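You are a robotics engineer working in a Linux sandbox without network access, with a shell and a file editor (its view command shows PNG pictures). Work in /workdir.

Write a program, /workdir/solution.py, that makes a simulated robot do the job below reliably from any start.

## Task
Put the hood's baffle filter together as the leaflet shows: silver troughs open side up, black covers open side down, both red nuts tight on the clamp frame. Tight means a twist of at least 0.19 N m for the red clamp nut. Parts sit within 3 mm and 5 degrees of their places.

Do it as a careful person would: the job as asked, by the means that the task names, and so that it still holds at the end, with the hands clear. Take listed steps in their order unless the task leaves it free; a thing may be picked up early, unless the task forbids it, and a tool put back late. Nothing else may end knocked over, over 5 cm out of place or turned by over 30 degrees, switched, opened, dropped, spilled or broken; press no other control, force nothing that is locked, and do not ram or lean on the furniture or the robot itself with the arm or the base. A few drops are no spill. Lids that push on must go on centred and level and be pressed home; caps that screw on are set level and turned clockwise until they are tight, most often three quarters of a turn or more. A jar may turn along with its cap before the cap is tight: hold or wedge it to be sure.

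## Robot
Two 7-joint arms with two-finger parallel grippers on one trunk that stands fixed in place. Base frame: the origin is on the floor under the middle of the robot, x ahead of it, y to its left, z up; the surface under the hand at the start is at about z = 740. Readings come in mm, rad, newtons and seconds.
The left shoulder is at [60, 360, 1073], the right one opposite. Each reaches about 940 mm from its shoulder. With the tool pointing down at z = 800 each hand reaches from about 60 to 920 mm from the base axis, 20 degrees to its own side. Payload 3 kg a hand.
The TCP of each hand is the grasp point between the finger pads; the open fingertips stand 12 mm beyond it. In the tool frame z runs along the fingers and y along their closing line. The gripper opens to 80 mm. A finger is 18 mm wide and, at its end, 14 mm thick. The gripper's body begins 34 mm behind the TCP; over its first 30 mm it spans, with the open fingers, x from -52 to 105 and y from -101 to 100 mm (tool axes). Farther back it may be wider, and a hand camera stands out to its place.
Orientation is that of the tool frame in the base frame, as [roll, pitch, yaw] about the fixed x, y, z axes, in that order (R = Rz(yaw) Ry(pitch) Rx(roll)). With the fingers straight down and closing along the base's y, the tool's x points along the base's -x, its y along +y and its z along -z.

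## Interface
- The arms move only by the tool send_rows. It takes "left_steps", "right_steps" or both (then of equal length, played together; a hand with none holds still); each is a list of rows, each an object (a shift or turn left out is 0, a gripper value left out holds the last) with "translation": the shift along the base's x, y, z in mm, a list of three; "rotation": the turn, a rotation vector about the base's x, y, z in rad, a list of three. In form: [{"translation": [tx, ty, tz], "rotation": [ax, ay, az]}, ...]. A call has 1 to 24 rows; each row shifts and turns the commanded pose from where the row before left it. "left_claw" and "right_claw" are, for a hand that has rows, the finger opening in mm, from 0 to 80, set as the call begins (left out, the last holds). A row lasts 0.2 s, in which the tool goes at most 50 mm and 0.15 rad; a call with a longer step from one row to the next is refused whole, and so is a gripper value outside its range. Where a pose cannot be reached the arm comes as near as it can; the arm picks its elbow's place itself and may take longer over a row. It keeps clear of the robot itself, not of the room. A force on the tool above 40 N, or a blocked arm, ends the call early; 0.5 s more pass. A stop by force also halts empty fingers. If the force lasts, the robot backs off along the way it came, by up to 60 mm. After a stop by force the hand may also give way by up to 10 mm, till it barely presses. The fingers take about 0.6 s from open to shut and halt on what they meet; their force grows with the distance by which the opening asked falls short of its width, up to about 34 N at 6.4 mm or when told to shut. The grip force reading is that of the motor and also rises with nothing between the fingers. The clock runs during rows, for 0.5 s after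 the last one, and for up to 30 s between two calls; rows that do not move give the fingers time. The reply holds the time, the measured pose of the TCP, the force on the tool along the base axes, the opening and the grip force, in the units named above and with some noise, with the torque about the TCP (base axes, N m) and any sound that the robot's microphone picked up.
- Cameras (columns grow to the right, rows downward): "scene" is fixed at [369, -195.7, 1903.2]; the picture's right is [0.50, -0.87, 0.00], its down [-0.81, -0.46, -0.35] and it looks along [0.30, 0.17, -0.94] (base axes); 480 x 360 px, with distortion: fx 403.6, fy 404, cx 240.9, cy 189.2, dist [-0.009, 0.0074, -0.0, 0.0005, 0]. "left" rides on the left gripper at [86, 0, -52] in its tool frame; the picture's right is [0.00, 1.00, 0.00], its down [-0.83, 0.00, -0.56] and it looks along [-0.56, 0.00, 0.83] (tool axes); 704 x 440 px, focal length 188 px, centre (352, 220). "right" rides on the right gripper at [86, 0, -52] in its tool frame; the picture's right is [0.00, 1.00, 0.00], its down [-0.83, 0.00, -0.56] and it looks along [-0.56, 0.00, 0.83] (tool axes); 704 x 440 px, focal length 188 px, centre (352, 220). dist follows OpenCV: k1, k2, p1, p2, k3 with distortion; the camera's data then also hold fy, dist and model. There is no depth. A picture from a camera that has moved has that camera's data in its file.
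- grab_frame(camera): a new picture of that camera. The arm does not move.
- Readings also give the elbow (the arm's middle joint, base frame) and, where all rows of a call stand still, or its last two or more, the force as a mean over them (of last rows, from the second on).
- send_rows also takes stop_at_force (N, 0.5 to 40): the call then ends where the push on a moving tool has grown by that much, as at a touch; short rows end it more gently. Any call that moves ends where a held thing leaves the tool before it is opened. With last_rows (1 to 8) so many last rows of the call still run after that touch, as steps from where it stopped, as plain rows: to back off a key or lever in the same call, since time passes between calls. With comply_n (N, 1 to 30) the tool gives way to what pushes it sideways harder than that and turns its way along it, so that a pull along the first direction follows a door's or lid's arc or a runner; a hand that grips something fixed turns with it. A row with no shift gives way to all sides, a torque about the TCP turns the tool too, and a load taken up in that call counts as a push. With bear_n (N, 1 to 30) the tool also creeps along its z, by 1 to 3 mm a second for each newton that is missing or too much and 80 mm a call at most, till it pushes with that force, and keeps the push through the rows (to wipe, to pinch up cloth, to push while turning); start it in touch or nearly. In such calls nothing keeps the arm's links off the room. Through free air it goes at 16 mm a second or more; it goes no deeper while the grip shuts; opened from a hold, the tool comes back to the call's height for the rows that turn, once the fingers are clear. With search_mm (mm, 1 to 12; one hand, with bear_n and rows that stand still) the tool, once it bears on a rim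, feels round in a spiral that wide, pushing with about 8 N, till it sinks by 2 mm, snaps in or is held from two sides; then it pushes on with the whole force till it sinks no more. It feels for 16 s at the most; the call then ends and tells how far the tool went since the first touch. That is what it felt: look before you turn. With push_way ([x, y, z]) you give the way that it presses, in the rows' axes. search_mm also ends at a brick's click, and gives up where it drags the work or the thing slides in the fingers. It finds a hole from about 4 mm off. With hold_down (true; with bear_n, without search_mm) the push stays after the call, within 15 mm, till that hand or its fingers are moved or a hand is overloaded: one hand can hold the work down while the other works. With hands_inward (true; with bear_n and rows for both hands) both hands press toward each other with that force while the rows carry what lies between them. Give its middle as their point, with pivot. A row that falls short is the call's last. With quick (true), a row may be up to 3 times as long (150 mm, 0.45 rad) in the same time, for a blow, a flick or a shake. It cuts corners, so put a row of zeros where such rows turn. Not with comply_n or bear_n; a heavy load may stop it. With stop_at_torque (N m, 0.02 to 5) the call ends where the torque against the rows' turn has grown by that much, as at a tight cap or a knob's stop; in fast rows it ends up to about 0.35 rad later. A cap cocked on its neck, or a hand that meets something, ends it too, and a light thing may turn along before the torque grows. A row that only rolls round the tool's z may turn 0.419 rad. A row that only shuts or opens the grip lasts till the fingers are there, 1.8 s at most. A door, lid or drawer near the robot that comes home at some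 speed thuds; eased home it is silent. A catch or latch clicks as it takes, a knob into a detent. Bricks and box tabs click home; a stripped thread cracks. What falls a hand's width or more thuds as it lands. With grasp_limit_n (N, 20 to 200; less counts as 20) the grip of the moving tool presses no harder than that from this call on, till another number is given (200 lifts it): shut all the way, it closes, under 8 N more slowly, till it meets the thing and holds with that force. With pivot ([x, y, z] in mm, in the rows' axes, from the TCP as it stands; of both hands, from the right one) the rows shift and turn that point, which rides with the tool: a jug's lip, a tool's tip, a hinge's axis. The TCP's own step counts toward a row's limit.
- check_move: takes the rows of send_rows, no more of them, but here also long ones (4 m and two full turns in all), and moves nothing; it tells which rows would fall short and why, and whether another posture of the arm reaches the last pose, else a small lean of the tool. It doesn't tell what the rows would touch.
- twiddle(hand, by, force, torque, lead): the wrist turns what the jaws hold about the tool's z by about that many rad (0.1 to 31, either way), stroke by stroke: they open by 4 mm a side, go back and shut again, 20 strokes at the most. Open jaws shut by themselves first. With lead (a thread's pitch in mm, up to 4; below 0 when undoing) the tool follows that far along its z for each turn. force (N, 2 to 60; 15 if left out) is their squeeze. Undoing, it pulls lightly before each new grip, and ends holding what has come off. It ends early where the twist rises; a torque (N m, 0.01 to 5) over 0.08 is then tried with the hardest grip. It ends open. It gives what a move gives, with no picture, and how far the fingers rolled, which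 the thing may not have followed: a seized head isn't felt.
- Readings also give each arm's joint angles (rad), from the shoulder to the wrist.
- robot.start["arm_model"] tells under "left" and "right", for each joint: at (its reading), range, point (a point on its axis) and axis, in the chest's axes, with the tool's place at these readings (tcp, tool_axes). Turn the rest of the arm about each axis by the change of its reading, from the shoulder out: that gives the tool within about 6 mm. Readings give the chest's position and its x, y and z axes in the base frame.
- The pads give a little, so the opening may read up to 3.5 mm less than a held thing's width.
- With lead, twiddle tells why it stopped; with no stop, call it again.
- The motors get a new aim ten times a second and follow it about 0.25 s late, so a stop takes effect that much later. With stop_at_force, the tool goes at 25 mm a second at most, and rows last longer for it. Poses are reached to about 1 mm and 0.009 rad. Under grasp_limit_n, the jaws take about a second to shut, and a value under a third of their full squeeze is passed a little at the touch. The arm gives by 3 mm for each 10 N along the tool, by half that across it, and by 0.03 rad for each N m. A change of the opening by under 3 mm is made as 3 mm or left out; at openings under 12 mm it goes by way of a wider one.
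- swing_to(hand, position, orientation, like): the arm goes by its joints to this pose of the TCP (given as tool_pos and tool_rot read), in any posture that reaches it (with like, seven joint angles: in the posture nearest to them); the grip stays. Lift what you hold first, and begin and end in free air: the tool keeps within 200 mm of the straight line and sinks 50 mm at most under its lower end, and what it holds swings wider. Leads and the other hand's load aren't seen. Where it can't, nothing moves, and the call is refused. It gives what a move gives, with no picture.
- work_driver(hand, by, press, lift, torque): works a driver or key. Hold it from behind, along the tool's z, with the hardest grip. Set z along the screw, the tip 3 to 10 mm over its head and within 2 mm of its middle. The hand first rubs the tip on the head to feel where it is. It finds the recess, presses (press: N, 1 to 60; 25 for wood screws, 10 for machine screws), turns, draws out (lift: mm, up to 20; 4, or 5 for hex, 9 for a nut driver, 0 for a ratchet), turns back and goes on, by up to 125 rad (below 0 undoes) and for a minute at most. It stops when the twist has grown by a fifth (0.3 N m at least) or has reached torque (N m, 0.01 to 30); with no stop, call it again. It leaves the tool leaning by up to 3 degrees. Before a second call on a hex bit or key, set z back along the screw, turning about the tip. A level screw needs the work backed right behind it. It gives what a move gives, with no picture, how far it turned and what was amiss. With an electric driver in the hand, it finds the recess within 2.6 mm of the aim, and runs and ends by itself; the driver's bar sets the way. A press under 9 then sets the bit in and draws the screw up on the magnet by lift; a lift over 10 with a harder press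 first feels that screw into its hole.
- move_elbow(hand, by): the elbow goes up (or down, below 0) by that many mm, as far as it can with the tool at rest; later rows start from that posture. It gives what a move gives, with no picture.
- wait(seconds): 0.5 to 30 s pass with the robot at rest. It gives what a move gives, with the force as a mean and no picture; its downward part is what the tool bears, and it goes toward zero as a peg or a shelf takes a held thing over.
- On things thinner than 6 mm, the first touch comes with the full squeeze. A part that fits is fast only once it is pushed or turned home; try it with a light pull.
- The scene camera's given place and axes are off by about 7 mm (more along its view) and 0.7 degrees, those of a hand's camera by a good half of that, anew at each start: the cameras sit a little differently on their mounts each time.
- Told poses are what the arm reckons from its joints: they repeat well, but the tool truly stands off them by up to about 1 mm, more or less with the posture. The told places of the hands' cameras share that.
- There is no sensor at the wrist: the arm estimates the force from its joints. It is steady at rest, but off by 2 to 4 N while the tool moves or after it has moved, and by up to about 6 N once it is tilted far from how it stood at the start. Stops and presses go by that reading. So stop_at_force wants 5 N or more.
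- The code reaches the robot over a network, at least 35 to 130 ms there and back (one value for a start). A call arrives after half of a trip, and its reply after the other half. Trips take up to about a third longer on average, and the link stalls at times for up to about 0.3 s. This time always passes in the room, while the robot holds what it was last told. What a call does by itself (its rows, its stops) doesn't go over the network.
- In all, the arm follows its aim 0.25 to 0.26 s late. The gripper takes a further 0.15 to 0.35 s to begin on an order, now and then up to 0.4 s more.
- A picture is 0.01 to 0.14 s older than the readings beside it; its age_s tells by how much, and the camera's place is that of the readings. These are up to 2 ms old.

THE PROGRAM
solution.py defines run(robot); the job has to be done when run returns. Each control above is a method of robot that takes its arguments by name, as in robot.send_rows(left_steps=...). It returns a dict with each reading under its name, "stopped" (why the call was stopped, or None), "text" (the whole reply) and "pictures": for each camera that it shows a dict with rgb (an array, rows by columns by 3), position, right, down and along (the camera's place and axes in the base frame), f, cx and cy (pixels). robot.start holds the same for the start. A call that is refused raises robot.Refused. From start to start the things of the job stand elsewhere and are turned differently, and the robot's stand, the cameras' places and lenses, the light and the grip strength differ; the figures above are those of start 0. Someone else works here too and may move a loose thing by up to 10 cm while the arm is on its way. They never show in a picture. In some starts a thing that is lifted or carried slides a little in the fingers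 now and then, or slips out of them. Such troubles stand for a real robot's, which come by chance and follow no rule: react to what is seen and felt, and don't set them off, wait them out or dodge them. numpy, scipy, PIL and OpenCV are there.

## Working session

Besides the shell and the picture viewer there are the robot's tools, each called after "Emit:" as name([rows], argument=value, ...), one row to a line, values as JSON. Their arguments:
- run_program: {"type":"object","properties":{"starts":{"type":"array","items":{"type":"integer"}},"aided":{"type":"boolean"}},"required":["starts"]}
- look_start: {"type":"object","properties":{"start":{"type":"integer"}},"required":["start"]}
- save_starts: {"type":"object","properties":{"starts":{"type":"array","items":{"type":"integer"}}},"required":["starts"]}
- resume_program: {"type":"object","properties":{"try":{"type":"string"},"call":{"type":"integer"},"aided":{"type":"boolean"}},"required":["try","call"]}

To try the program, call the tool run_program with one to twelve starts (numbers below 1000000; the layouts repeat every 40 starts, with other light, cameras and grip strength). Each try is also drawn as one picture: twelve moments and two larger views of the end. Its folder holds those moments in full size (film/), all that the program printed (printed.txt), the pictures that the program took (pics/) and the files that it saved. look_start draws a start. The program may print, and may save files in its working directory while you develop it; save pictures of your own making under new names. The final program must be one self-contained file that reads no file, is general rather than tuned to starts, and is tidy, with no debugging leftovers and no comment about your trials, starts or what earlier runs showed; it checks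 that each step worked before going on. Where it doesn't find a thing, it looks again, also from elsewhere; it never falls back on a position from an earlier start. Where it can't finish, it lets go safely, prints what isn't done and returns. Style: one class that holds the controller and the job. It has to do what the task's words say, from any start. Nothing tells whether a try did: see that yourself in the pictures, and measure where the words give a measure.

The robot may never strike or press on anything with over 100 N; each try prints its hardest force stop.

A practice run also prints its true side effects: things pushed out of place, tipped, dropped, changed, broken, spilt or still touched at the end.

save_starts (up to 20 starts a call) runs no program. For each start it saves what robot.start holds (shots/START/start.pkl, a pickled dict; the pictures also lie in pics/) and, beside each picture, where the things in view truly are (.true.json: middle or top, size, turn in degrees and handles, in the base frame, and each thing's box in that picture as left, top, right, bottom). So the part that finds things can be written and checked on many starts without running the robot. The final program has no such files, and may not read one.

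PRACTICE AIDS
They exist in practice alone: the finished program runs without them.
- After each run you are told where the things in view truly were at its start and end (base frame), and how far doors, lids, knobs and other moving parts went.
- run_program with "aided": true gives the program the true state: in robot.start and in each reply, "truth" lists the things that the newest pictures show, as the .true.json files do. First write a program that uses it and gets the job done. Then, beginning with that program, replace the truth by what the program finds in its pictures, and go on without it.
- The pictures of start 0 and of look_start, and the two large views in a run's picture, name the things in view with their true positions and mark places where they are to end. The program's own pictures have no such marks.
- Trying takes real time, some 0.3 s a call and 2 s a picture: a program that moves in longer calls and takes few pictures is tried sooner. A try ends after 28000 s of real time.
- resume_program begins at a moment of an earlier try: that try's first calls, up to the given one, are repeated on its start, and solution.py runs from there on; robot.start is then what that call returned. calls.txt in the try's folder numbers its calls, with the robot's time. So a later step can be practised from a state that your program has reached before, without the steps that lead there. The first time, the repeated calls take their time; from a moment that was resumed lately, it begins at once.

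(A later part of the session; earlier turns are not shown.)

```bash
                least = min(least, box_distance(SHAPES[kind].boxes, local).min())
        return least

    def hand_fits(self, T, opening, part, margin):
        return (self.clearance(carry(T, wire(finger_boxes(opening), 4)), part) > margin
                and self.clearance(carry(T, GRIPPER), part) > 6)

    def hulls_apart(self, part, T):
        """How far the part at T keeps from the other things that are not fixed to it, seen from above."""
        own = SHAPES[part.kind].hull
        least = 99.0
        for other in [self.frame, *self.parts]:
            if other is not part and other.seat is None and np.linalg.norm(other.T[:2, 3] - T[:2, 3]) < 340:
                hull = SHAPES[other.kind].hull
                for A, B, a, b in ((T, other.T, own, hull), (other.T, T, hull, own)):
                    points = carry(inv(B) @ A, wire(a * [1, 1, 0], 12)) * [1, 1, 0] + [0, 0, 7]
                    least = min(least, box_distance(b, points).min())
        return least

    def lies_well(self, part, T, margin):
        """Whether the part would lie on the mat at T, apart from everything else."""
        points = carry(T, wire(SHAPES[part.kind].hull, 20))
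        return (points[:, 0].min() > self.mat.near + 10 and points[:, 1].min() > self.mat.right
                and self.room(points) > min(margin, 5) and self.hulls_apart(part, T) > margin)

    @staticmethod
    def grips(kind, tilts=(0, 8, 16, -10, -20, -30)):
        """The ways to hold this kind, easiest first, as (cost, turn, pose of the tool in the part's axes)."""
        hold, ways = HOLDS[kind], []
        for turn, back, side, depth, tilt in itertools.product(hold.turns, hold.backs, hold.sides, hold.depths, np.radians(tilts)):
            height = hold.top - depth + 12 * np.cos(tilt) + 9 * abs(np.sin(tilt))
            cost = abs(back - hold.backs[0]) / 15 + 12 * abs(tilt) + hold.depths[0] - depth
            ways.append((cost, turn, pose(yaw=turn) @ pose(-back, side, height, pitch=-tilt) @ DOWN))
        return sorted(ways, key=lambda way: way[0])

    def picks(self, parts, **how):
        """Every way in which a hand can grip one of the parts, best first."""
        plans = []
        for part, hand in itertools.product(parts, SIDE):
            on_frame = part.T[2, 3] > TABLE + 3
            for cost, turn, grip in self.grips(part.kind, **how):
                T = part.T @ grip
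                if self.can_go(hand, T):
                    cost += (abs(self.wrist_roll(hand, T)) / 2 + (hand != self.active) - 20 * on_frame
                             + np.linalg.norm(T[:2, 3] - self.frame.T[:2, 3]) / 300)
                    plans.append(SimpleNamespace(hand=hand, part=part, turn=turn, grip=grip, cost=cost, margin=0 if on_frame else 2.5))
        for plan in sorted(plans, key=lambda plan: plan.cost):
            if self.hand_fits(plan.part.T @ plan.grip, HOLDS[plan.part.kind].wide, plan.part, plan.margin):
                yield plan

    def release_height(self, part, place, grip):
        """The lowest height of the part over its place at which the fingers can open, or None."""
        hold = HOLDS[part.kind]
        fingers = carry(place @ grip, wire(finger_boxes(hold.release), 2))
        for lift in np.arange(0 if part.kind == 'clamp' else 2, hold.drop + 0.1, 0.5):
            if self.clearance(fingers + [0, 0, lift], part) > 1.3:
                return place[2, 3] + lift - TABLE
        return None

    def can_set(self, hand, kind, T, spare=0.0):
        """Whether the hand can work at this pose of the tool over a seat; over a nut it has to turn all round."""
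        if kind == 'nut':
            x, y = T[:2, 3] - SHOULDER[hand][:2]
            return T[2, 2] < -0.999 and all(self.can_go(hand, pose(*T[:3, 3], np.arctan2(y, x) + SIDE[hand] * roll) @ DOWN, spare)
                                            for roll in np.linspace(-2.9, 1.5, 9))
        return self.can_go(hand, T, spare)

    def seat_hands(self, seat, frame, spare=0.0):
        """The hands that could fill the seat with the frame at this pose."""
        kind, place = SEATS[seat]
        hold = HOLDS[kind]
        grips = [pose(yaw=turn) @ pose(-hold.backs[0], side, hold.top + 3) @ DOWN for turn in HALVES for side in hold.sides]
        empty_side = [grip for grip in grips if (place @ grip)[0, 3] * (1 if place[0, 3] < 80 else -1) > -1 + min(place[0, 3], 80) * (1 if place[0, 3] < 80 else -1)]
        return [hand for hand in SIDE if any(self.can_set(hand, kind, frame @ place @ grip, spare) for grip in empty_side)]

    def direct_plan(self, seat, parts):
        """The best way to take one of the parts straight to the seat, or None."""
        kind, place = SEATS[seat]
        hands, best = self.seat_hands(seat, self.frame.T), None
        for plan in self.picks(parts, **({'tilts': (0,)} if kind == 'nut' else {})):
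            if best and plan.cost > best.cost:
                break
            for turn in HOLDS[kind].turns if plan.hand in hands else ():
                where = self.frame.T @ place @ pose(yaw=turn)
                cost = plan.cost + abs(self.wrist_roll(plan.hand, where @ plan.grip)) / 2
                if ((not best or cost < best.cost) and self.can_set(plan.hand, kind, where @ plan.grip)
                        and self.can_go(plan.hand, where @ plan.grip)
                        and self.release_height(plan.part, where, plan.grip) is not None):
                    best = SimpleNamespace(**{**vars(plan), 'cost': cost, 'seat': place @ pose(yaw=turn + plan.turn * (kind == 'nut'))})
        return best

    def would_do(self, part, T, test):
        """The result of test() if the part lay at T."""
        real, part.T = part.T, T
        result = test()
        part.T = real
        return result

    def relay_plan(self, seat):
        """A way to carry a part to a free spot from which it can go straight to the seat, or None."""
        kind, tried = SEATS[seat][0], set()
        hands = self.seat_hands(seat, self.frame.T)
        for plan in self.picks(self.loose(kind)):
            part = plan.part
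            if (id(part), plan.hand, plan.turn) in tried:
                continue
            tried.add((id(part), plan.hand, plan.turn))
            spots = [pose(x, y, TABLE, heading(part.T) + turn) for x in range(400, 760, 40) for y in range(-320, 321, 40)
                     for turn in np.radians((0,) if kind == 'nut' else (0, 45, -45, 90, -90))]
            for goal in sorted(spots, key=lambda T: np.linalg.norm(T - part.T) + 40 * abs(wrap(heading(T) - heading(part.T)))):
                if (self.can_go(plan.hand, goal @ plan.grip, 10)
                        and any(self.can_go(hand, raised(goal, 20) @ DOWN, 35) or self.can_go(hand, raised(goal, 20) @ pose(yaw=np.pi) @ DOWN, 35) for hand in hands)
                        and self.lies_well(part, goal, 28)
                        and self.would_do(part, goal, lambda: self.direct_plan(seat, [part]))):
                    plan.goal = goal @ pose(yaw=plan.turn * (kind == 'nut'))
                    return plan
        return None

    def drag_plan(self, seat):
        """Where to press on a part and which way to draw it so that it can be gripped."""
        kind = SEATS[seat][0]
        spots = {'trough': [(x, 0, 1.5) for x in (0, -30, 30, -60, 60)], 'cover': [(x, 0, 14) for x in (0, -35, 35, -70, 70)],
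                 'clamp': [(0, y, 3) for y in (-91, 91)] + [(x, y, 3) for x in (-110, 110) for y in (-40, 40)], 'nut': [(0, 0, 15)]}[kind]
        shifts = [pose(length * np.cos(way), length * np.sin(way)) for length in (40, 65, 90, 120, 150) for way in np.arange(16) * np.pi / 8]
        for margin, part in itertools.product((8, 0, -99), self.loose(kind)):
            presses = []
            for hand, (x, y, z), yaw, tilt in itertools.product(SIDE, spots, np.arange(16) * np.pi / 8, np.radians((0, 8, 15, -12, -22, -32))):
                grip = pose(x, y, z + 12 * np.cos(tilt) + 9 * abs(np.sin(tilt)), yaw, -tilt) @ DOWN
                if self.can_go(hand, part.T @ grip):
                    presses.append((np.hypot(x, y) / 30 + 5 * abs(tilt) + abs(self.wrist_roll(hand, part.T @ grip)) / 2, hand, grip))
            presses = [press for press in sorted(presses, key=lambda press: press[0])[:40] if self.hand_fits(part.T @ press[2], 0, part, 3)]
            for shift in shifts if presses else ():
                goal, short = shift @ part.T, pose(*0.7 * shift[:2, 3]) @ part.T
                fit = [press for press in presses if self.can_go(press[1], goal @ press[2])]
                if (fit and all(self.lies_well(part, T, margin) for T in (goal, pose(*0.4 * shift[:2, 3]) @ part.T))
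                        and self.would_do(part, short, lambda: any(self.picks([part])))):
                    return SimpleNamespace(hand=fit[0][1], part=part, grip=fit[0][2], start=part.T, goal=goal)
        raise RuntimeError('cannot get at the next ' + kind)

    def frame_plan(self, seat):
        """A grip on a rail and a short way for the frame that brings this seat, and if possible all, within reach."""
        frame, options = self.frame, []
        for x, y in itertools.product(range(-200, 61, 20), range(-180, 181, 20)):
            goal = pose(x, y) @ frame.T
            if self.seat_hands(seat, goal, 10):
                later = sum(not self.seat_hands(other, goal, 10) for other in range(seat, len(SEATS)))
                apart = min(self.hulls_apart(frame, pose(x * k, y * k) @ frame.T) for k in (0.5, 1))
                options.append((np.hypot(x, y) + 60 * later + 40 * max(0, 14 - apart) + 1000 * (apart < 3), goal))
        plans = list(self.picks([frame], tilts=(0,)))
        for _, goal in sorted(options, key=lambda option: option[0]):
            for plan in plans:
                if self.can_go(plan.hand, goal @ plan.grip) and self.lies_well(frame, goal, -99):
                    plan.goal = goal
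                    return plan
        raise RuntimeError('cannot bring the frame within reach')

    def vantage(self, hand, point, turn):
        """A pose from which the hand looks down at the point, turned by so much from straight out."""
        out = point - SHOULDER[hand][:2]
        for back in range(0, 400, 15):
            x, y = point - back * out / np.linalg.norm(out)
            T = pose(x, y, LOOK_HEIGHT, np.arctan2(out[1], out[0]) + turn) @ DOWN
            if all(self.can_go(hand, T @ pose(yaw=k * np.pi / 4), 10) or not -3 < self.wrist_roll(hand, T @ pose(yaw=k * np.pi / 4)) < 1.5 for k in range(8)):
                return T
        raise RuntimeError('cannot look at the frame with the %s hand' % hand)

    # ------------------------------------------------------------------ moving

    def call(self, control, **arguments):
        """Uses a control of the robot. Returns why it was stopped, or None."""
        reply = getattr(self.robot, control)(**arguments)
        self.state.update(reply)
        return reply['stopped']

    def tool(self, hand):
        return pose(*self.state[hand + '_tool_pos'], *self.state[hand + '_tool_rot'][::-1])

    def opening(self, hand):
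        return self.state[hand + '_opening']

    def holding(self):
        hold = HOLDS[self.held.part.kind]
        return self.opening(self.held.hand) > 0.5 * hold.width

    def follow(self, paths, claw=None, **options):
        """Sends the hands through lists of poses, a row each. Returns why they were stopped, or None."""
        for first in range(0, max(map(len, paths.values())), 24):
            arguments = dict(options)
            for hand, path in paths.items():
                arguments[hand + '_steps'] = rows = []
                for T in path[first:first + 24]:
                    turn = Rotation.from_matrix(T[:3, :3] @ self.aim[hand][:3, :3].T).as_rotvec()
                    rows.append({'translation': (T - self.aim[hand])[:3, 3].tolist(), 'rotation': turn.tolist()})
                    self.aim[hand] = T
                if claw is not None:
                    arguments[hand + '_claw'] = claw
            stopped = self.call('send_rows', **arguments)
            if 'out of reach' in self.state['text']:
                stopped = stopped or 'out of reach'
            if stopped or 'bear_n' in options:
                self.aim.update({hand: self.tool(hand) for hand in paths})
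            if stopped:
                return stopped
        return None

    def course(self, hand, start, goal):
        """Start and change of the six numbers of a move, the wrist turning the way that it has room for."""
        a, b = unpack(start @ DOWN), unpack(goal @ DOWN)
        change = b - a
        swing = np.diff([np.arctan2(p[1] - SHOULDER[hand][1], p[0] - SHOULDER[hand][0]) for p in (a, b)])[0]
        change[3] = wrap(change[3])
        roll = self.wrist_roll(hand, start)
        roll += 2 * np.pi * np.round((self.state[hand + '_joint angles'][6] - roll) / (2 * np.pi)) * (start is self.aim[hand])
        if abs(change[3]) > 0.3:
            change[3] = swing + SIDE[hand] * (self.wrist_roll(hand, goal) - roll)
        return a, change

    def glide(self, goals, step=45, claw=None, **options):
        """Moves the hands straight to their goals, easing into them."""
        courses = {hand: self.course(hand, self.aim[hand], goal) for hand, goal in goals.items()}
        rows = max(max(np.linalg.norm(d[:3]) / step, abs(d[3:]).sum() / min(0.14, step / 250)) for _, d in courses.values())
        ease = max(0.0, 1 - 0.12 / max(rows, 1e-6))
        shares = [*np.linspace(0, ease, int(rows) + 2)[1:], 1, 1]
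        stopped = self.follow({hand: [pose(*(a + share * d)) @ DOWN for share in shares] for hand, (a, d) in courses.items()}, claw, **options)
        return stopped

    def travel(self, hand, goal, claw=None):
        """Goes to the goal over the parts, turning where the hand and its load keep clear of walls and leaflet."""
        if not self.held:
            self.rise(hand)
            self.unwind(hand)
        points = GRIPPER
        if self.held:
            points = np.vstack([points, carry(self.held.T, wire(SHAPES[self.held.part.kind].hull, 25))])
        start, routes = self.aim[hand], []
        for share, inward in itertools.product((0.5, 0, 1), (0, 50, 100, 160)):
            via = start[:3, 3] * (1 - share) + goal[:3, 3] * share
            way = np.array([560, 60 * SIDE[hand], via[2]]) - via
            via = via + way * min(1, inward / (np.linalg.norm(way) + 1))
            routes.append([pose(*via - T[:3, 3]) @ T for T in (start, goal)] + [goal])

        def tightest(route):
            legs = [self.course(hand, A, B) for A, B in zip([start, *route], route)]
            return min(self.room(carry(pose(*(a + share * d)) @ DOWN, points)) for a, d in legs for share in np.linspace(0, 1, 13))

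        enough = min(12, self.room(carry(start, points)), self.room(carry(goal, points))) - 2
        for T in max([[goal], *routes], key=lambda route: min(tightest(route), enough)):
            if self.glide({hand: T}, step=25 if self.held else 45, claw=claw):
                return

    def rise(self, hand):
        """Lifts the empty hand straight up to where it clears all parts."""
        if self.aim[hand][2, 3] < LOOK_HEIGHT - 25:
            self.glide({hand: raised(self.aim[hand], LOOK_HEIGHT - self.aim[hand][2, 3])}, step=25)

    def unwind(self, hand):
        """Brings the elbow back over the line from shoulder to hand, where it keeps off the wall."""
        joints, T = list(self.state[hand + '_joint angles']), self.tool(hand)
        if abs(joints[2]) > 0.3 and T[2, 2] < -0.99 and self.leaflet is not None and self.room(carry(T, GRIPPER)) > 40:
            x, y = T[:2, 3] - SHOULDER[hand][:2]
            joints[0], joints[2], joints[4] = -SIDE[hand] * np.arctan2(y, x), 0, 0
            try:
                self.call('swing_to', hand=hand, position=self.state[hand + '_tool_pos'],
                          orientation=self.state[hand + '_tool_rot'], like=joints)
            except self.robot.Refused:
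                return
            self.aim[hand] = self.tool(hand)

    def use(self, hand):
        """Makes this the working hand, or none, with the other one parked high."""
        if self.active not in (None, hand):
            self.travel(self.active, PARK[self.active])
        self.active = hand

    def settle(self, hand, goal, tolerance):
        """Corrects the pose by the readings. The arm ignores tiny steps, so each correction goes up and back."""
        marks = np.array([[90.0, 0, 10], [-90.0, 0, 10]])
        for attempt in range(7):
            error = carry(goal, marks) - carry(self.tool(hand), marks)
            if abs(error[:, :2]).max() < tolerance and abs(error[:, 2]).max() < tolerance + 0.6:
                return
            change = unpack(inv(self.tool(hand)) @ goal)
            far = abs(error).max() > 3
            T = self.aim[hand] @ pose(*change * (1 if far else 0.8 if attempt == 0 else 0.5))
            if far:
                self.glide({hand: T}, step=15)
            else:
                self.follow({hand: [raised(T, 6) @ pose(yaw=-0.04), T, T]})

    def lower(self, hand, goal, straight=False):
        """Goes down gently to the goal's height. Returns why it was stopped, or None."""
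        drop = goal[2, 3] - self.tool(hand)[2, 3]
        n = int(abs(drop) / 5) + 1
        return self.follow({hand: [raised(self.aim[hand], drop * min(k + 1, n) / n) for k in range(n + 1)]}, stop_at_force=7)

    def bear(self, hand, force, rows=1, shift=(0, 0, 0), **options):
        """Presses down with this force while the hand shifts by so much a row."""
        path = [pose(*np.multiply(shift, k + 1)) @ self.aim[hand] for k in range(rows)]
        return self.follow({hand: path}, bear_n=force, push_way=[0, 0, -1], **options)

    def grip(self, hand, opening):
        self.follow({hand: [self.aim[hand]]}, claw=opening)

    def roll_room(self, hand, way):
        """How far the hand can still turn clockwise (way 1) or back (way -1), with its sign."""
        joint = self.state[hand + '_joint angles'][6]
        return way * 1.13 * max(0.0, 1.65 - joint if way * SIDE[hand] < 0 else joint + 2.9)

    def roll(self, hand, angle, step=0.41, **options):
        """Turns the hand clockwise about its own axis."""
        n = int(abs(angle) / step) + 1
        return self.follow({hand: [self.aim[hand] @ pose(yaw=angle * (k + 1) / n) for k in range(n)]}, **options)

    # ------------------------------------------------------------------ seeing

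    def look(self, hand):
        self.call('grab_frame', camera=hand)
        return self.make_view(hand, self.state['pictures'][hand], self.tool(hand), self.opening(hand))

    def make_view(self, hand, picture, tool, opening):
        """A picture made ready for measuring, with the hand's own fingers masked out."""
        told = pose(*picture['position'])
        told[:3, :3] = Rotation.from_matrix(np.array([picture['right'], picture['down'], picture['along']]).T).as_matrix()
        rgb = picture['rgb'].astype(np.float32)
        log = np.log(cv2.GaussianBlur(rgb, (0, 0), 0.8) + 8)
        root = cv2.GaussianBlur(np.sqrt(rgb / 255), (0, 0), 0.6)
        grey = root.mean(2, keepdims=True)
        view = SimpleNamespace(hand=hand, told=told, tool=tool, f=picture['f'], centre=np.array([picture['cx'], picture['cy']]),
                               tone=grey + 2.5 * cv2.GaussianBlur(root - grey, (0, 0), 0.7), gaps=None, light=log.mean(2),
                               green=log[..., 1] - (log[..., 0] + log[..., 2]) / 2, red=log[..., 0] - log[..., 1])
        own = np.zeros(rgb.shape[:2], np.uint8)
        for box in finger_boxes(opening):
            pixels = self.project(view, carry(tool, corners(box)))[0]
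            cv2.fillConvexPoly(own, cv2.convexHull(pixels.round().astype(np.int32)), 1)
        own[388:] = 1
        view.clear = 1 - cv2.dilate(own, np.ones((29, 29) if (self.mount[hand] == np.eye(4)).all() else (7, 7), np.uint8))
        return view

    def camera(self, view):
        return view.told @ self.mount[view.hand]

    def project(self, view, points, camera=None):
        """Pixels and depths of points."""
        camera = self.camera(view) if camera is None else camera
        local = (points - camera[:3, 3]) @ camera[:3, :3]
        depth = np.maximum(local[..., 2], 1e-3)
        return np.clip(local[..., :2] / depth[..., None] * view.f + view.centre, -9999, 9999), depth

    @staticmethod
    def read(image, pixels, how=cv2.INTER_LINEAR):
        """The image at the pixels (a 2-D array of them), and zero outside it."""
        return cv2.remap(image, pixels.astype(np.float32), None, how)

    def top_map(self, views):
        """The table from above: where it is not bare green mat, where it is red, and how light it is."""
        X, Y = np.meshgrid(MAP_X, MAP_Y, indexing='ij')
        grid = np.dstack([X, Y, np.full(X.shape, TABLE + 8)])
        middle = (abs(X - 620) < 280) & (abs(Y) < 430)
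        total, sums = np.zeros(X.shape), np.zeros((3,) + X.shape)
        for view in views:
            pixels = self.project(view, grid)[0]
            ray = grid - self.camera(view)[:3, 3]
            far = np.linalg.norm(ray, axis=2)
            seen = (self.read(view.clear, pixels, cv2.INTER_NEAREST) > 0) & (-ray[..., 2] > 0.35 * far)
            green, light = self.read(view.green, pixels), self.read(view.light, pixels)
            level = self.mat_green.setdefault(view.hand, np.percentile(green[seen & middle], 60))
            weight = seen * (ray[..., 2] / far) ** 4 * (300 / far) ** 2
            total += weight
            sums += weight * np.array([np.clip((level - green - 0.025) / 0.05, 0, 1),
                                       np.clip(self.read(view.red, pixels) / 0.3 - 0.7, 0, 1),
                                       light - np.median(light[seen & middle])])
        taken, red, light = (sums / (total + 1e-9)).astype(np.float32)
        return SimpleNamespace(seen=total > 0, taken=taken, red=red, light=light)

    @staticmethod
    def footprint(points, origin, size):
        """The cells under sets of corners, in a map of that size whose first cell lies at origin."""
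        mask = np.zeros(size, np.uint8)
        for box in points:
            cells = (box[:, :2] - origin) / CELL
            cv2.fillConvexPoly(mask, cv2.convexHull((cells[:, ::-1] * 16).round().astype(np.int32)), 1, shift=4)
        return mask

    def cells(self, T, half_x, half_y):
        """The map's cells in a rectangle about T."""
        points = carry(T, corners(np.array([[-half_x, -half_y, 0], [half_x, half_y, 0]])))
        return self.footprint([points], [MAP_X[0], MAP_Y[0]], (len(MAP_X), len(MAP_Y))) > 0

    def spot(self, image, allowed, boxes, yaws):
        """Score and pose at which the outline of the boxes (sets of corners) stands out best in the map."""
        half = int(np.linalg.norm(boxes[..., :2], axis=-1).max() / CELL) + 8
        best = (-1.0, None)
        for yaw in yaws:
            inner = self.footprint(carry(pose(yaw=yaw), boxes), -half * CELL, (2 * half + 1,) * 2)
            away = cv2.distanceTransform(1 - inner, cv2.DIST_L2, 3) * CELL
            outer = (away > 4) & (away < 17)
            score = cv2.filter2D(image, -1, (inner / inner.sum() - outer / outer.sum()).astype(np.float32)) * allowed
            i, j = np.unravel_index(score.argmax(), score.shape)
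            if score[i, j] > best[0]:
                best = (score[i, j], pose(MAP_X[i], MAP_Y[j], TABLE, yaw))
        return best

    def read_map(self, top):
        """Notes the mat's borders, the leaflet, the frame and the loose parts."""
        def solid(boxes, T=np.eye(4)):
            return np.array([carry(T, corners(box)) for box in boxes])

        bare = (top.taken < 0.5) & top.seen
        right, left = MAP_Y[longest_run(bare[(MAP_X > 330) & (MAP_X < 1000)].mean(0) > 0.25)]
        near, back = MAP_X[longest_run(bare[:, (MAP_Y > -450) & (MAP_Y < 500)].mean(1) > 0.25)]
        self.mat = SimpleNamespace(left=left, right=right, near=near, back=back)
        free = np.outer((MAP_X > near + 6) & (MAP_X < back - 6), (MAP_Y > right + 6) & (MAP_Y < left - 6))
        self.leaflet = self.spot(top.taken * free, free, solid(mirrored((-96, 96, -210, 210, 0, 1))), np.radians(np.arange(-15, 16)))[1]
        free &= ~self.cells(self.leaflet @ pose(100), 200, 218)
        half_turn = np.radians(np.arange(0, 180, 3))
        self.parts = [part for part in self.parts if part.seat is not None]

        def note(kind, T):
            self.parts.append(SimpleNamespace(kind=kind, T=T, seat=None))

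        def wanted(kind):
            return sum(kind == seat[0] for seat in SEATS) - sum(kind == part.kind for part in self.parts)

        if wanted('clamp'):
            score, T = self.spot(top.taken * free, free, solid(SHAPES['clamp'].boxes), half_turn)
            if score > 0.5:
                note('clamp', T)
                free &= ~self.cells(T, 124, 104)
        inside = [solid(SHAPES[part.kind].boxes, inv(self.frame.T) @ part.T) for part in self.parts if part.seat is not None]
        yaws = heading(self.frame.T) + np.radians(np.arange(-60, 61, 3)) if inside else half_turn
        score, T = self.spot(top.taken * free, free, np.vstack([solid(SHAPES['frame'].boxes), *inside]), yaws)
        if score < 0.3:
            raise RuntimeError('cannot find the frame')
        self.frame = self.frame or SimpleNamespace(kind='frame', T=T, seat=None)
        self.move_frame(T)
        free &= ~self.cells(T, 126, 106)
        while wanted('nut'):
            score, T = self.spot(top.red * free, free, solid(SHAPES['nut'].boxes), [0])
            if score < 0.25:
                break
            note('nut', T)
            free &= ~self.cells(T, 22, 22)
        for _ in range(wanted('trough') + wanted('cover')):
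            score, T = self.spot(top.taken * free, free, solid(mirrored((-86, 86, -20, 20, 0, 1))), half_turn)
            if score < 0.5:
                break
            length = 220 * (top.taken * free)[self.cells(T, 110, 14)].mean()
            dark = -0.4 - np.median(top.light[self.cells(T, 70, 14)])
            note('cover' if (length - 164) / 20 + dark / 0.5 > 0 else 'trough', T)
            free &= ~self.cells(T, 95, 24)

    def find(self, view, part):
        """Measures a lying part anew. False if it is not near where it was."""
        if part is self.frame:
            return self.find_frame(view, 16)
        others, level = self.others(part), part.T[2, 3] < TABLE + 3
        turn = {} if part.kind == 'nut' else {'yaw': 10}
        T = self.search(view, part.kind, part.T, others, 2, x=22, y=18, **turn) if level else part.T
        T = self.search(view, part.kind, T, others, 0.6, x=3, y=3, **{name: 3 for name in turn})
        T, share = self.refine([view], part.kind, T, others, (FLAT[:5] + [5 if turn else 0.01]) if level else FREE)
        if share > 0.4:
            part.T = T
        return share > 0.4

    def find_frame(self, view, span):
        """Measures the frame anew, by the clamp once that lies on it. False if it is not near where it was."""
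        body = next((part for part in self.parts if part.kind == 'clamp' and part.seat is not None), self.frame)
        others, T = self.others(body), body.T
        if span > 4:
            T = self.search(view, body.kind, T, others, 2, x=span, y=span, yaw=span / 2)
            T = self.search(view, body.kind, T, others, 0.6, x=2, y=2, yaw=2)
        T, share = self.refine([view], body.kind, T, others, FLAT if span > 4 else np.minimum(FLAT, 0.5))
        if share > 0.35:
            self.move_frame(T @ inv(body.T) @ self.frame.T)
        return share > 0.35

    def find_held(self, view):
        """Measures how the part sits in the fingers; it can only slide and tip between them."""
        part = self.held.part
        T = view.tool @ self.held.T
        if part.kind == 'nut':
            T = self.search(view, 'nut', T, [], 0.7, x=6, z=6)
            T, share = self.refine([view], 'nut', T, [], [2, 1, 2, 0.01, 0.01, 0.01])
        else:
            T = self.search(view, part.kind, T, [], 1.0, x=12, z=7, pitch=16)
            T, share = self.refine([view], part.kind, T, [], [3, 1, 2, 0.7, 2, 1])
        if share > 0.35:
            self.held.T, part.T = inv(view.tool) @ T, T
        return share > 0.35

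    def find_on_stud(self, view, nut):
        """Measures the place and height of a nut on its stud."""
        T = self.search(view, 'nut', nut.T, [], 0.7, x=4, y=4, z=4)
        T, share = self.refine([view], 'nut', T, [], [1, 1, 2, 0.01, 0.01, 0.01])
        if share > 0.4:
            nut.T = T
        return share > 0.4

    @staticmethod
    def edge_gaps(view):
        """For eight directions of the normal, each pixel's distance to the nearest such edge."""
        if view.gaps is None:
            gx, gy = (cv2.Sobel(view.tone, -1, *d) / 8 for d in ((1, 0), (0, 1)))
            xx, xy, yy = (cv2.GaussianBlur((a * b).sum(2), (0, 0), 1.2) for a, b in ((gx, gx), (gx, gy), (gy, gy)))
            normal = np.arctan2(2 * xy, xx - yy) / 2
            cos, sin = np.cos(normal), np.sin(normal)
            slope = np.linalg.norm(gx * cos[..., None] + gy * sin[..., None], axis=2) * 4000
            floor = max(60, 3 * np.median(slope))
            edges = cv2.Canny((slope * cos).astype(np.int16), (slope * sin).astype(np.int16), floor, 1.8 * floor, L2gradient=True) > 0
            masks = [edges & (abs(wrap(normal - k * np.pi / 8, np.pi)) < 0.33) for k in range(8)]
            view.gaps = np.array([cv2.distanceTransform(1 - mask.astype(np.uint8), cv2.DIST_L2, 5) for mask in masks])
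        return view.gaps

    @staticmethod
    def blocked(boxes, T, points, eye):
        """Which points the boxes at pose T hide from the eye."""
        start, eye = carry(inv(T), points), carry(inv(T), eye[None])
        ray = eye - start + 1e-9
        a = (boxes[:, 0] + 0.05 - start[:, None]) / ray[:, None]
        b = (boxes[:, 1] - 0.05 - start[:, None]) / ray[:, None]
        enter, leave = np.minimum(a, b).max(2), np.maximum(a, b).min(2)
        return ((enter < leave) & (leave > 1e-3) & (enter < 1)).any(1)

    def outline(self, view, kind, T, others):
        """The shape's edge points that the view shows, with their pixels, normals and pixels per mm."""
        form = SHAPES[kind]
        points = carry(T, form.points)
        pixels, depth = self.project(view, points)
        shown = np.flatnonzero(self.read(view.clear, pixels[None], cv2.INTER_NEAREST)[0])
        eye = self.camera(view)[:3, 3]
        for other, place in [(kind, T), *others]:
            shown = shown[~self.blocked(SHAPES[other].boxes, place, points[shown], eye)]
        way = self.project(view, points[shown] + form.ways[shown] @ T[:3, :3].T)[0] - pixels[shown]
        length = np.linalg.norm(way, axis=1) + 1e-9
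        return SimpleNamespace(points=form.points[shown], pixels=pixels[shown], normals=way[:, ::-1] * [-1, 1] / length[:, None],
                               scale=view.f / depth[shown], weight=np.minimum(3 * length, 3), axis=abs(form.ways[shown]).argmax(1))

    def match(self, view, kind, poses, others, slack):
        """For each pose, the share of the outline that lies within about slack mm of an edge."""
        line = self.outline(view, kind, poses[len(poses) // 2], others)
        if len(line.points) < 12:
            return np.zeros(len(poses))
        keep = np.random.default_rng(0).permutation(len(line.points))[:400]
        way = np.round(np.arctan2(line.normals[keep, 1], line.normals[keep, 0]) / (np.pi / 8)).astype(int) % 8
        reach = np.maximum(slack * line.scale[keep], 1.0)
        gaps, scores = self.edge_gaps(view), []
        for first in range(0, len(poses), 2000):
            pixels = self.project(view, carry(poses[first:first + 2000], line.points[keep]))[0]
            u, v = np.moveaxis(np.clip(pixels + 0.5, 0, np.array(gaps.shape[:0:-1]) - 1).astype(int), -1, 0)
            scores.append(np.exp(-0.5 * (gaps[way, v, u] / reach) ** 2).mean(1))
        return np.concatenate(scores)

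    def search(self, view, kind, T, others, step, **spans):
        """The best of a grid of poses about T, along its own axes. Turns count in mm at the shape's rim."""
        x, y, _ = SHAPES[kind].size
        levers = {'yaw': x, 'pitch': x, 'roll': y}
        axes = [np.arange(-int(span / step), int(span / step) + 1) * step / levers.get(name, 1) for name, span in spans.items()]
        poses = T @ pose(**dict(zip(spans, (axis.ravel() for axis in np.meshgrid(*axes)))))
        return poses[self.match(view, kind, poses, others, 0.7 * step).argmax()]

    def edge_offsets(self, view, line, reach):
        """How far along its normal each point of the outline has its edge, and whether it has one."""
        steps = np.arange(-reach - 1, reach + 1.01, 0.25)
        across = line.pixels[:, None] + steps[:, None] * line.normals[:, None]
        along = (line.normals[:, ::-1] * [-1, 1])[:, None]
        profile = sum(self.read(view.tone, across + k * along, cv2.INTER_CUBIC) for k in (-2, -1, 0, 1, 2)) / 5
        slope = np.linalg.norm(profile[:, 4:] - profile[:, :-4], axis=2)
        before, here, after, steps = slope[:, :-2], slope[:, 1:-1], slope[:, 2:], steps[3:-3]
        worth = ((here > before) & (here >= after) & (here > 0.022)) * np.sqrt(here) * np.exp(-2 * (steps / reach) ** 2)
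        best = (np.arange(len(worth)), worth.argmax(1))
        fine = (before - after)[best] / np.minimum((before - 2 * here + after)[best], -1e-9) / 8
        return steps[best[1]] + np.clip(fine, -0.2, 0.2), worth[best] > 0

    def refine(self, views, kind, T, others, sigma, calibrate=False):
        """Fits the pose, and if asked the camera's mount, to the edges. Returns it with the share of edges met."""
        hand = views[0].hand
        prior = 1 / np.r_[sigma, [4, 4, 4, 1, 1, 1] if calibrate else []] ** 2
        start, mount, x, shares = T, self.mount[hand], np.zeros(12), []
        for reach in (5, 4, 3, 2, 2, 1.5, 1.5):
            H, g, shares = np.diag(prior), -prior * x[:len(prior)], []
            for view in views:
                line = self.outline(view, kind, T, others)
                if len(line.points) < 12:
                    return start, 0.0
                offset, found = self.edge_offsets(view, line, reach)
                moved = [self.project(view, carry(start @ nudge(d[:6]), line.points), view.told @ mount @ nudge(d[6:]))[0]
                         for d in x + 0.01 * np.eye(12)[:len(prior)]]
                J = ((np.array(moved) - line.pixels) * line.normals).sum(2).T / 0.01
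                weight = 0.1 * found * line.weight / (1 + (4 * offset / reach) ** 2)
                H, g = H + J.T @ (J * weight[:, None]), g + J.T @ (weight * offset)
                met = found & (abs(offset) < np.maximum(0.7, 0.4 * line.scale))
                whole = np.average(met, weights=line.weight)
                shares += [whole] + [met[line.axis == k].mean() + 0.25 for k in (0, 1) if (line.axis == k).sum() > 15]
            x[:len(prior)] += np.linalg.solve(H, g)
            T = start @ nudge(x[:6])
            if calibrate:
                self.mount[hand] = mount @ nudge(x[6:])
        return T, min(shares)

    def fit_mount(self, views, frame):
        """Finds how the camera sits on its mount from views of the frame. Returns the frame and the share of edges met."""
        marks, seen = corners(SHAPES['frame'].hull[0]), []
        for view in views:
            T = self.search(view, 'frame', frame, [], 4, x=32, y=32, z=12, yaw=12)
            T = self.search(view, 'frame', T, [], 1.5, x=5, y=5, z=5, yaw=3)
            T = self.refine([view], 'frame', T, [], [5, 5, 5, 1.5, 1.5, 5])[0]
            seen.append(carry(inv(view.told) @ T, marks))

        def misfit(x):
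            wanted = carry(frame @ pose(x[0], x[1], 0, x[2] / 100), marks)
            found = [carry(view.told @ nudge(x[3:]), points) for view, points in zip(views, seen)]
            return np.r_[(found - wanted).ravel(), x[3:] / [4, 4, 4, 1, 1, 1]]

        x = least_squares(misfit, np.zeros(9)).x
        self.mount[views[0].hand] = nudge(x[3:])
        return self.refine(views, 'frame', frame @ pose(x[0], x[1], 0, x[2] / 100), [], FLAT, calibrate=True)


def run(robot):
    Job(robot).run()
E
cat > plantest.py <<'E'
from core import *
import core,sys,time,pickle
from tr import truth
from off import txt
from vt import L
K={'filter frame':'frame','silver trough':'trough','black cover':'cover','clamp frame':'clamp','red clamp nut':'nut'}
def job(s):
    d=L(f'shots/{s}/start.pkl'); j=Job(SimpleNamespace(start=d,Refused=ValueError))
    for t in truth(s):
        if t['name'] not in K: continue
        k=K[t['name']]; b=SimpleNamespace(kind=k,T=pose(*t['centre'][:2],740,np.radians(t['yaw']+90*(k in('trough','cover')))),seat=None)
        if k=='frame': j.frame=b
        else: j.parts.append(b)
    R=pickle.load(open('rooms.pkl','rb')); j.mat,j.leaflet=R[s]
    return j
def sim(j):
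    log=[]
    for _ in range(30):
        seat=j.next_seat()
        if seat is None: break
        kind=SEATS[seat][0]
        if not j.seat_hands(seat,j.frame.T):
            p=j.frame_plan(seat); log.append('FRAME%s(%d,%d,ap%d)'%(p.hand[0],*(p.goal-j.frame.T)[:2,3],j.hulls_apart(j.frame,p.goal))); j.move_frame(p.goal); j.active=p.hand; continue
        p=j.direct_plan(seat,j.loose(kind))
        if p:
            tl=np.degrees(np.arccos(-p.grip[2,2])); h=j.release_height(p.part,j.frame.T@p.seat,p.grip)
            log.append(kind[:2]+p.hand[0].upper()+('%d'%abs(p.grip[0,3]) if abs(p.grip[0,3])>15 else '')+('t%d'%round(tl) if tl>1 else '')+('^' if h-p.seat[2,3]>4 else '')); p.part.T=j.frame.T@p.seat; p.part.seat=seat; j.active=p.hand; continue
        p=j.relay_plan(seat)
        if p: log.append('RELAY%st%d'%(p.hand[0],round(np.degrees(np.arccos(-p.grip[2,2]))))); p.part.T=p.goal; j.active=p.hand; continue
        p=j.drag_plan(seat); log.append('DRAG%s(%d,%d,t%d,o%d,ap%d)'%(p.hand[0],*(p.goal-p.start)[:2,3],round(np.degrees(np.arccos(-p.grip[2,2]))),np.hypot(*p.grip[:2,3]),j.hulls_apart(p.part,p.goal))); p.part.T=pose(*0.8*(p.goal-p.start)[:2,3])@p.start; j.active=p.hand
    return log
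if __name__=='__main__':
  for s in map(int,sys.argv[1:]):
    t=time.time()
    try: print(s,' '.join(sim(job(s))),'%.0fs'%(time.time()-t),flush=True)
    except RuntimeError as e: print(s,'FAIL',e,flush=True)
E
cat > rooms.py <<'E'
from core import *; from off import *
import pickle
R={}
for s in range(40):
    d=L(f'shots/{s}/start.pkl'); j=Job(SimpleNamespace(start=d))
    V=[j.make_view(h,d['pictures'][h],j.tool(h),80) for h in SIDE]
    if s in STARTS: V=[load(j,f'runs/019_start{s}/s{h}{k}.pkl',H[h]) for k in range(3) for h in 'lr']
    try: j.read_map(j.top_map(V))
    except RuntimeError: pass
    R[s]=(j.mat,j.leaflet); print(s,[int(v) for v in vars(j.mat).values()],unpack(j.leaflet)[[0,1,3]].round(2),len(j.parts),end=' | ',flush=True)
pickle.dump(R,open('rooms.pkl','wb'))
E
time python rooms.py
```

```text
0 [628, -551, 376, 1084] [9.34e+02 3.70e+01 5.00e-02] 10 | 1 [622, -554, 412, 1063] [958.  34.   0.] 8 | 2 [673, -512, 268, 1117] [1009.   -5.    0.] 10 | 3 [718, -458, 265, 1120] [1.015e+03 1.450e+02 2.000e-02] 10 | 4 [679, -503, 367, 1174] [1069.   79.    0.] 10 | 5 [538, -662, 262, 1132] [1024.  -71.    0.] 10 | 6 [577, -605, 361, 1078] [967. -17.   0.] 10 | 7 [580, -599, 325, 1078] [ 9.73e+02 -5.00e+01 -2.00e-02] 10 | 8 [679, -500, 226, 1069] [961. 103.   0.] 10 | 9 [586, -602, 316, 1078] [970. -17.   0.] 10 | 10 [574, -602, 349, 1075] [967. -23.   0.] 10 | 11 [577, -605, 367, 1087] [982. 268.   0.] 10 | 12 [574, -593, 295, 1057] [952. -11.   0.] 10 | 13 [619, -566, 271, 1108] [1000.   16.    0.] 10 | 14 [577, -599, 376, 1120] [1012.  -17.    0.] 10 | 15 [715, -464, 262, 1123] [1.012e+03 1.090e+02 5.000e-02] 10 | 16 [730, -455, 373, 1123] [1015.  340.    0.] 10 | 17 [574, -602, 352, 1066] [ 9.55e+02 -2.30e+01  2.00e-02] 10 | 18 [730, -452, 370, 1126] [1021.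  124.    0.] 10 | 19 [625, -557, 202, 1084] [976.  52.   0.] 10 | 20 [622, -554, 322, 1126] [1018.   40.    0.] 10 | 21 [676, -512, 292, 1132] [ 1.03e+03  5.50e+01 -3.00e-02] 10 | 22 [730, -458, 325, 1144] [ 1.039e+03 -1.460e+02  2.000e-02] 10 | 23 [523, -671, 265, 1123] [ 1.012e+03 -8.300e+01  3.000e-02] 10 | 24 [577, -611, 220, 1075] [ 9.64e+02 -8.30e+01  2.00e-02] 10 | 25 [562, -614, 355, 1057] [ 9.46e+02 -2.30e+01  2.00e-02] 9 | 26 [727, -458, 217, 1072] [943. 139.   0.] 10 | 27 [670, -509, 298, 1069] [961.  67.   0.] 10 | 28 [619, -542, 226, 1057] [ 9.52e+02  3.70e+01 -3.00e-02] 10 | 29 [685, -497, 316, 1066] [ 9.58e+02  1.21e+02 -2.00e-02] 10 | 30 [715, -464, 211, 1072] [940. 196.   0.] 10 | 31 [679, -509, 313, 1180] [1072.   88.    0.] 10 | 32 [622, -557, 379, 1075] [967.  31.   0.] 10 | 33 [571, -605, 361, 1069] [961. -14.   0.] 10 | 34 [571, -611, 400, 1066] [ 9.55e+02 -1.64e+02  1.00e-01] 10 | 35 [727, -464, 214, 1066] [9.46e+02 2.41e+02 5.00e-02] 10 | 36 [631, -557, 388, 1117] [1009.  199.    0.] 10 | 37 [568, -596, 319, 1066] [ 9.61e+02  1.00e+01 -2.00e-02] 10 | 38 [775, -413, 265, 1123] [1.003e+03 1.810e+02 3.000e-02] 10 | 39 [673, -497, 313, 1108] [1003.   82.    0.] 9 | 
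real	4m10.999s
user	4m9.572s
sys	0m0.645s
```

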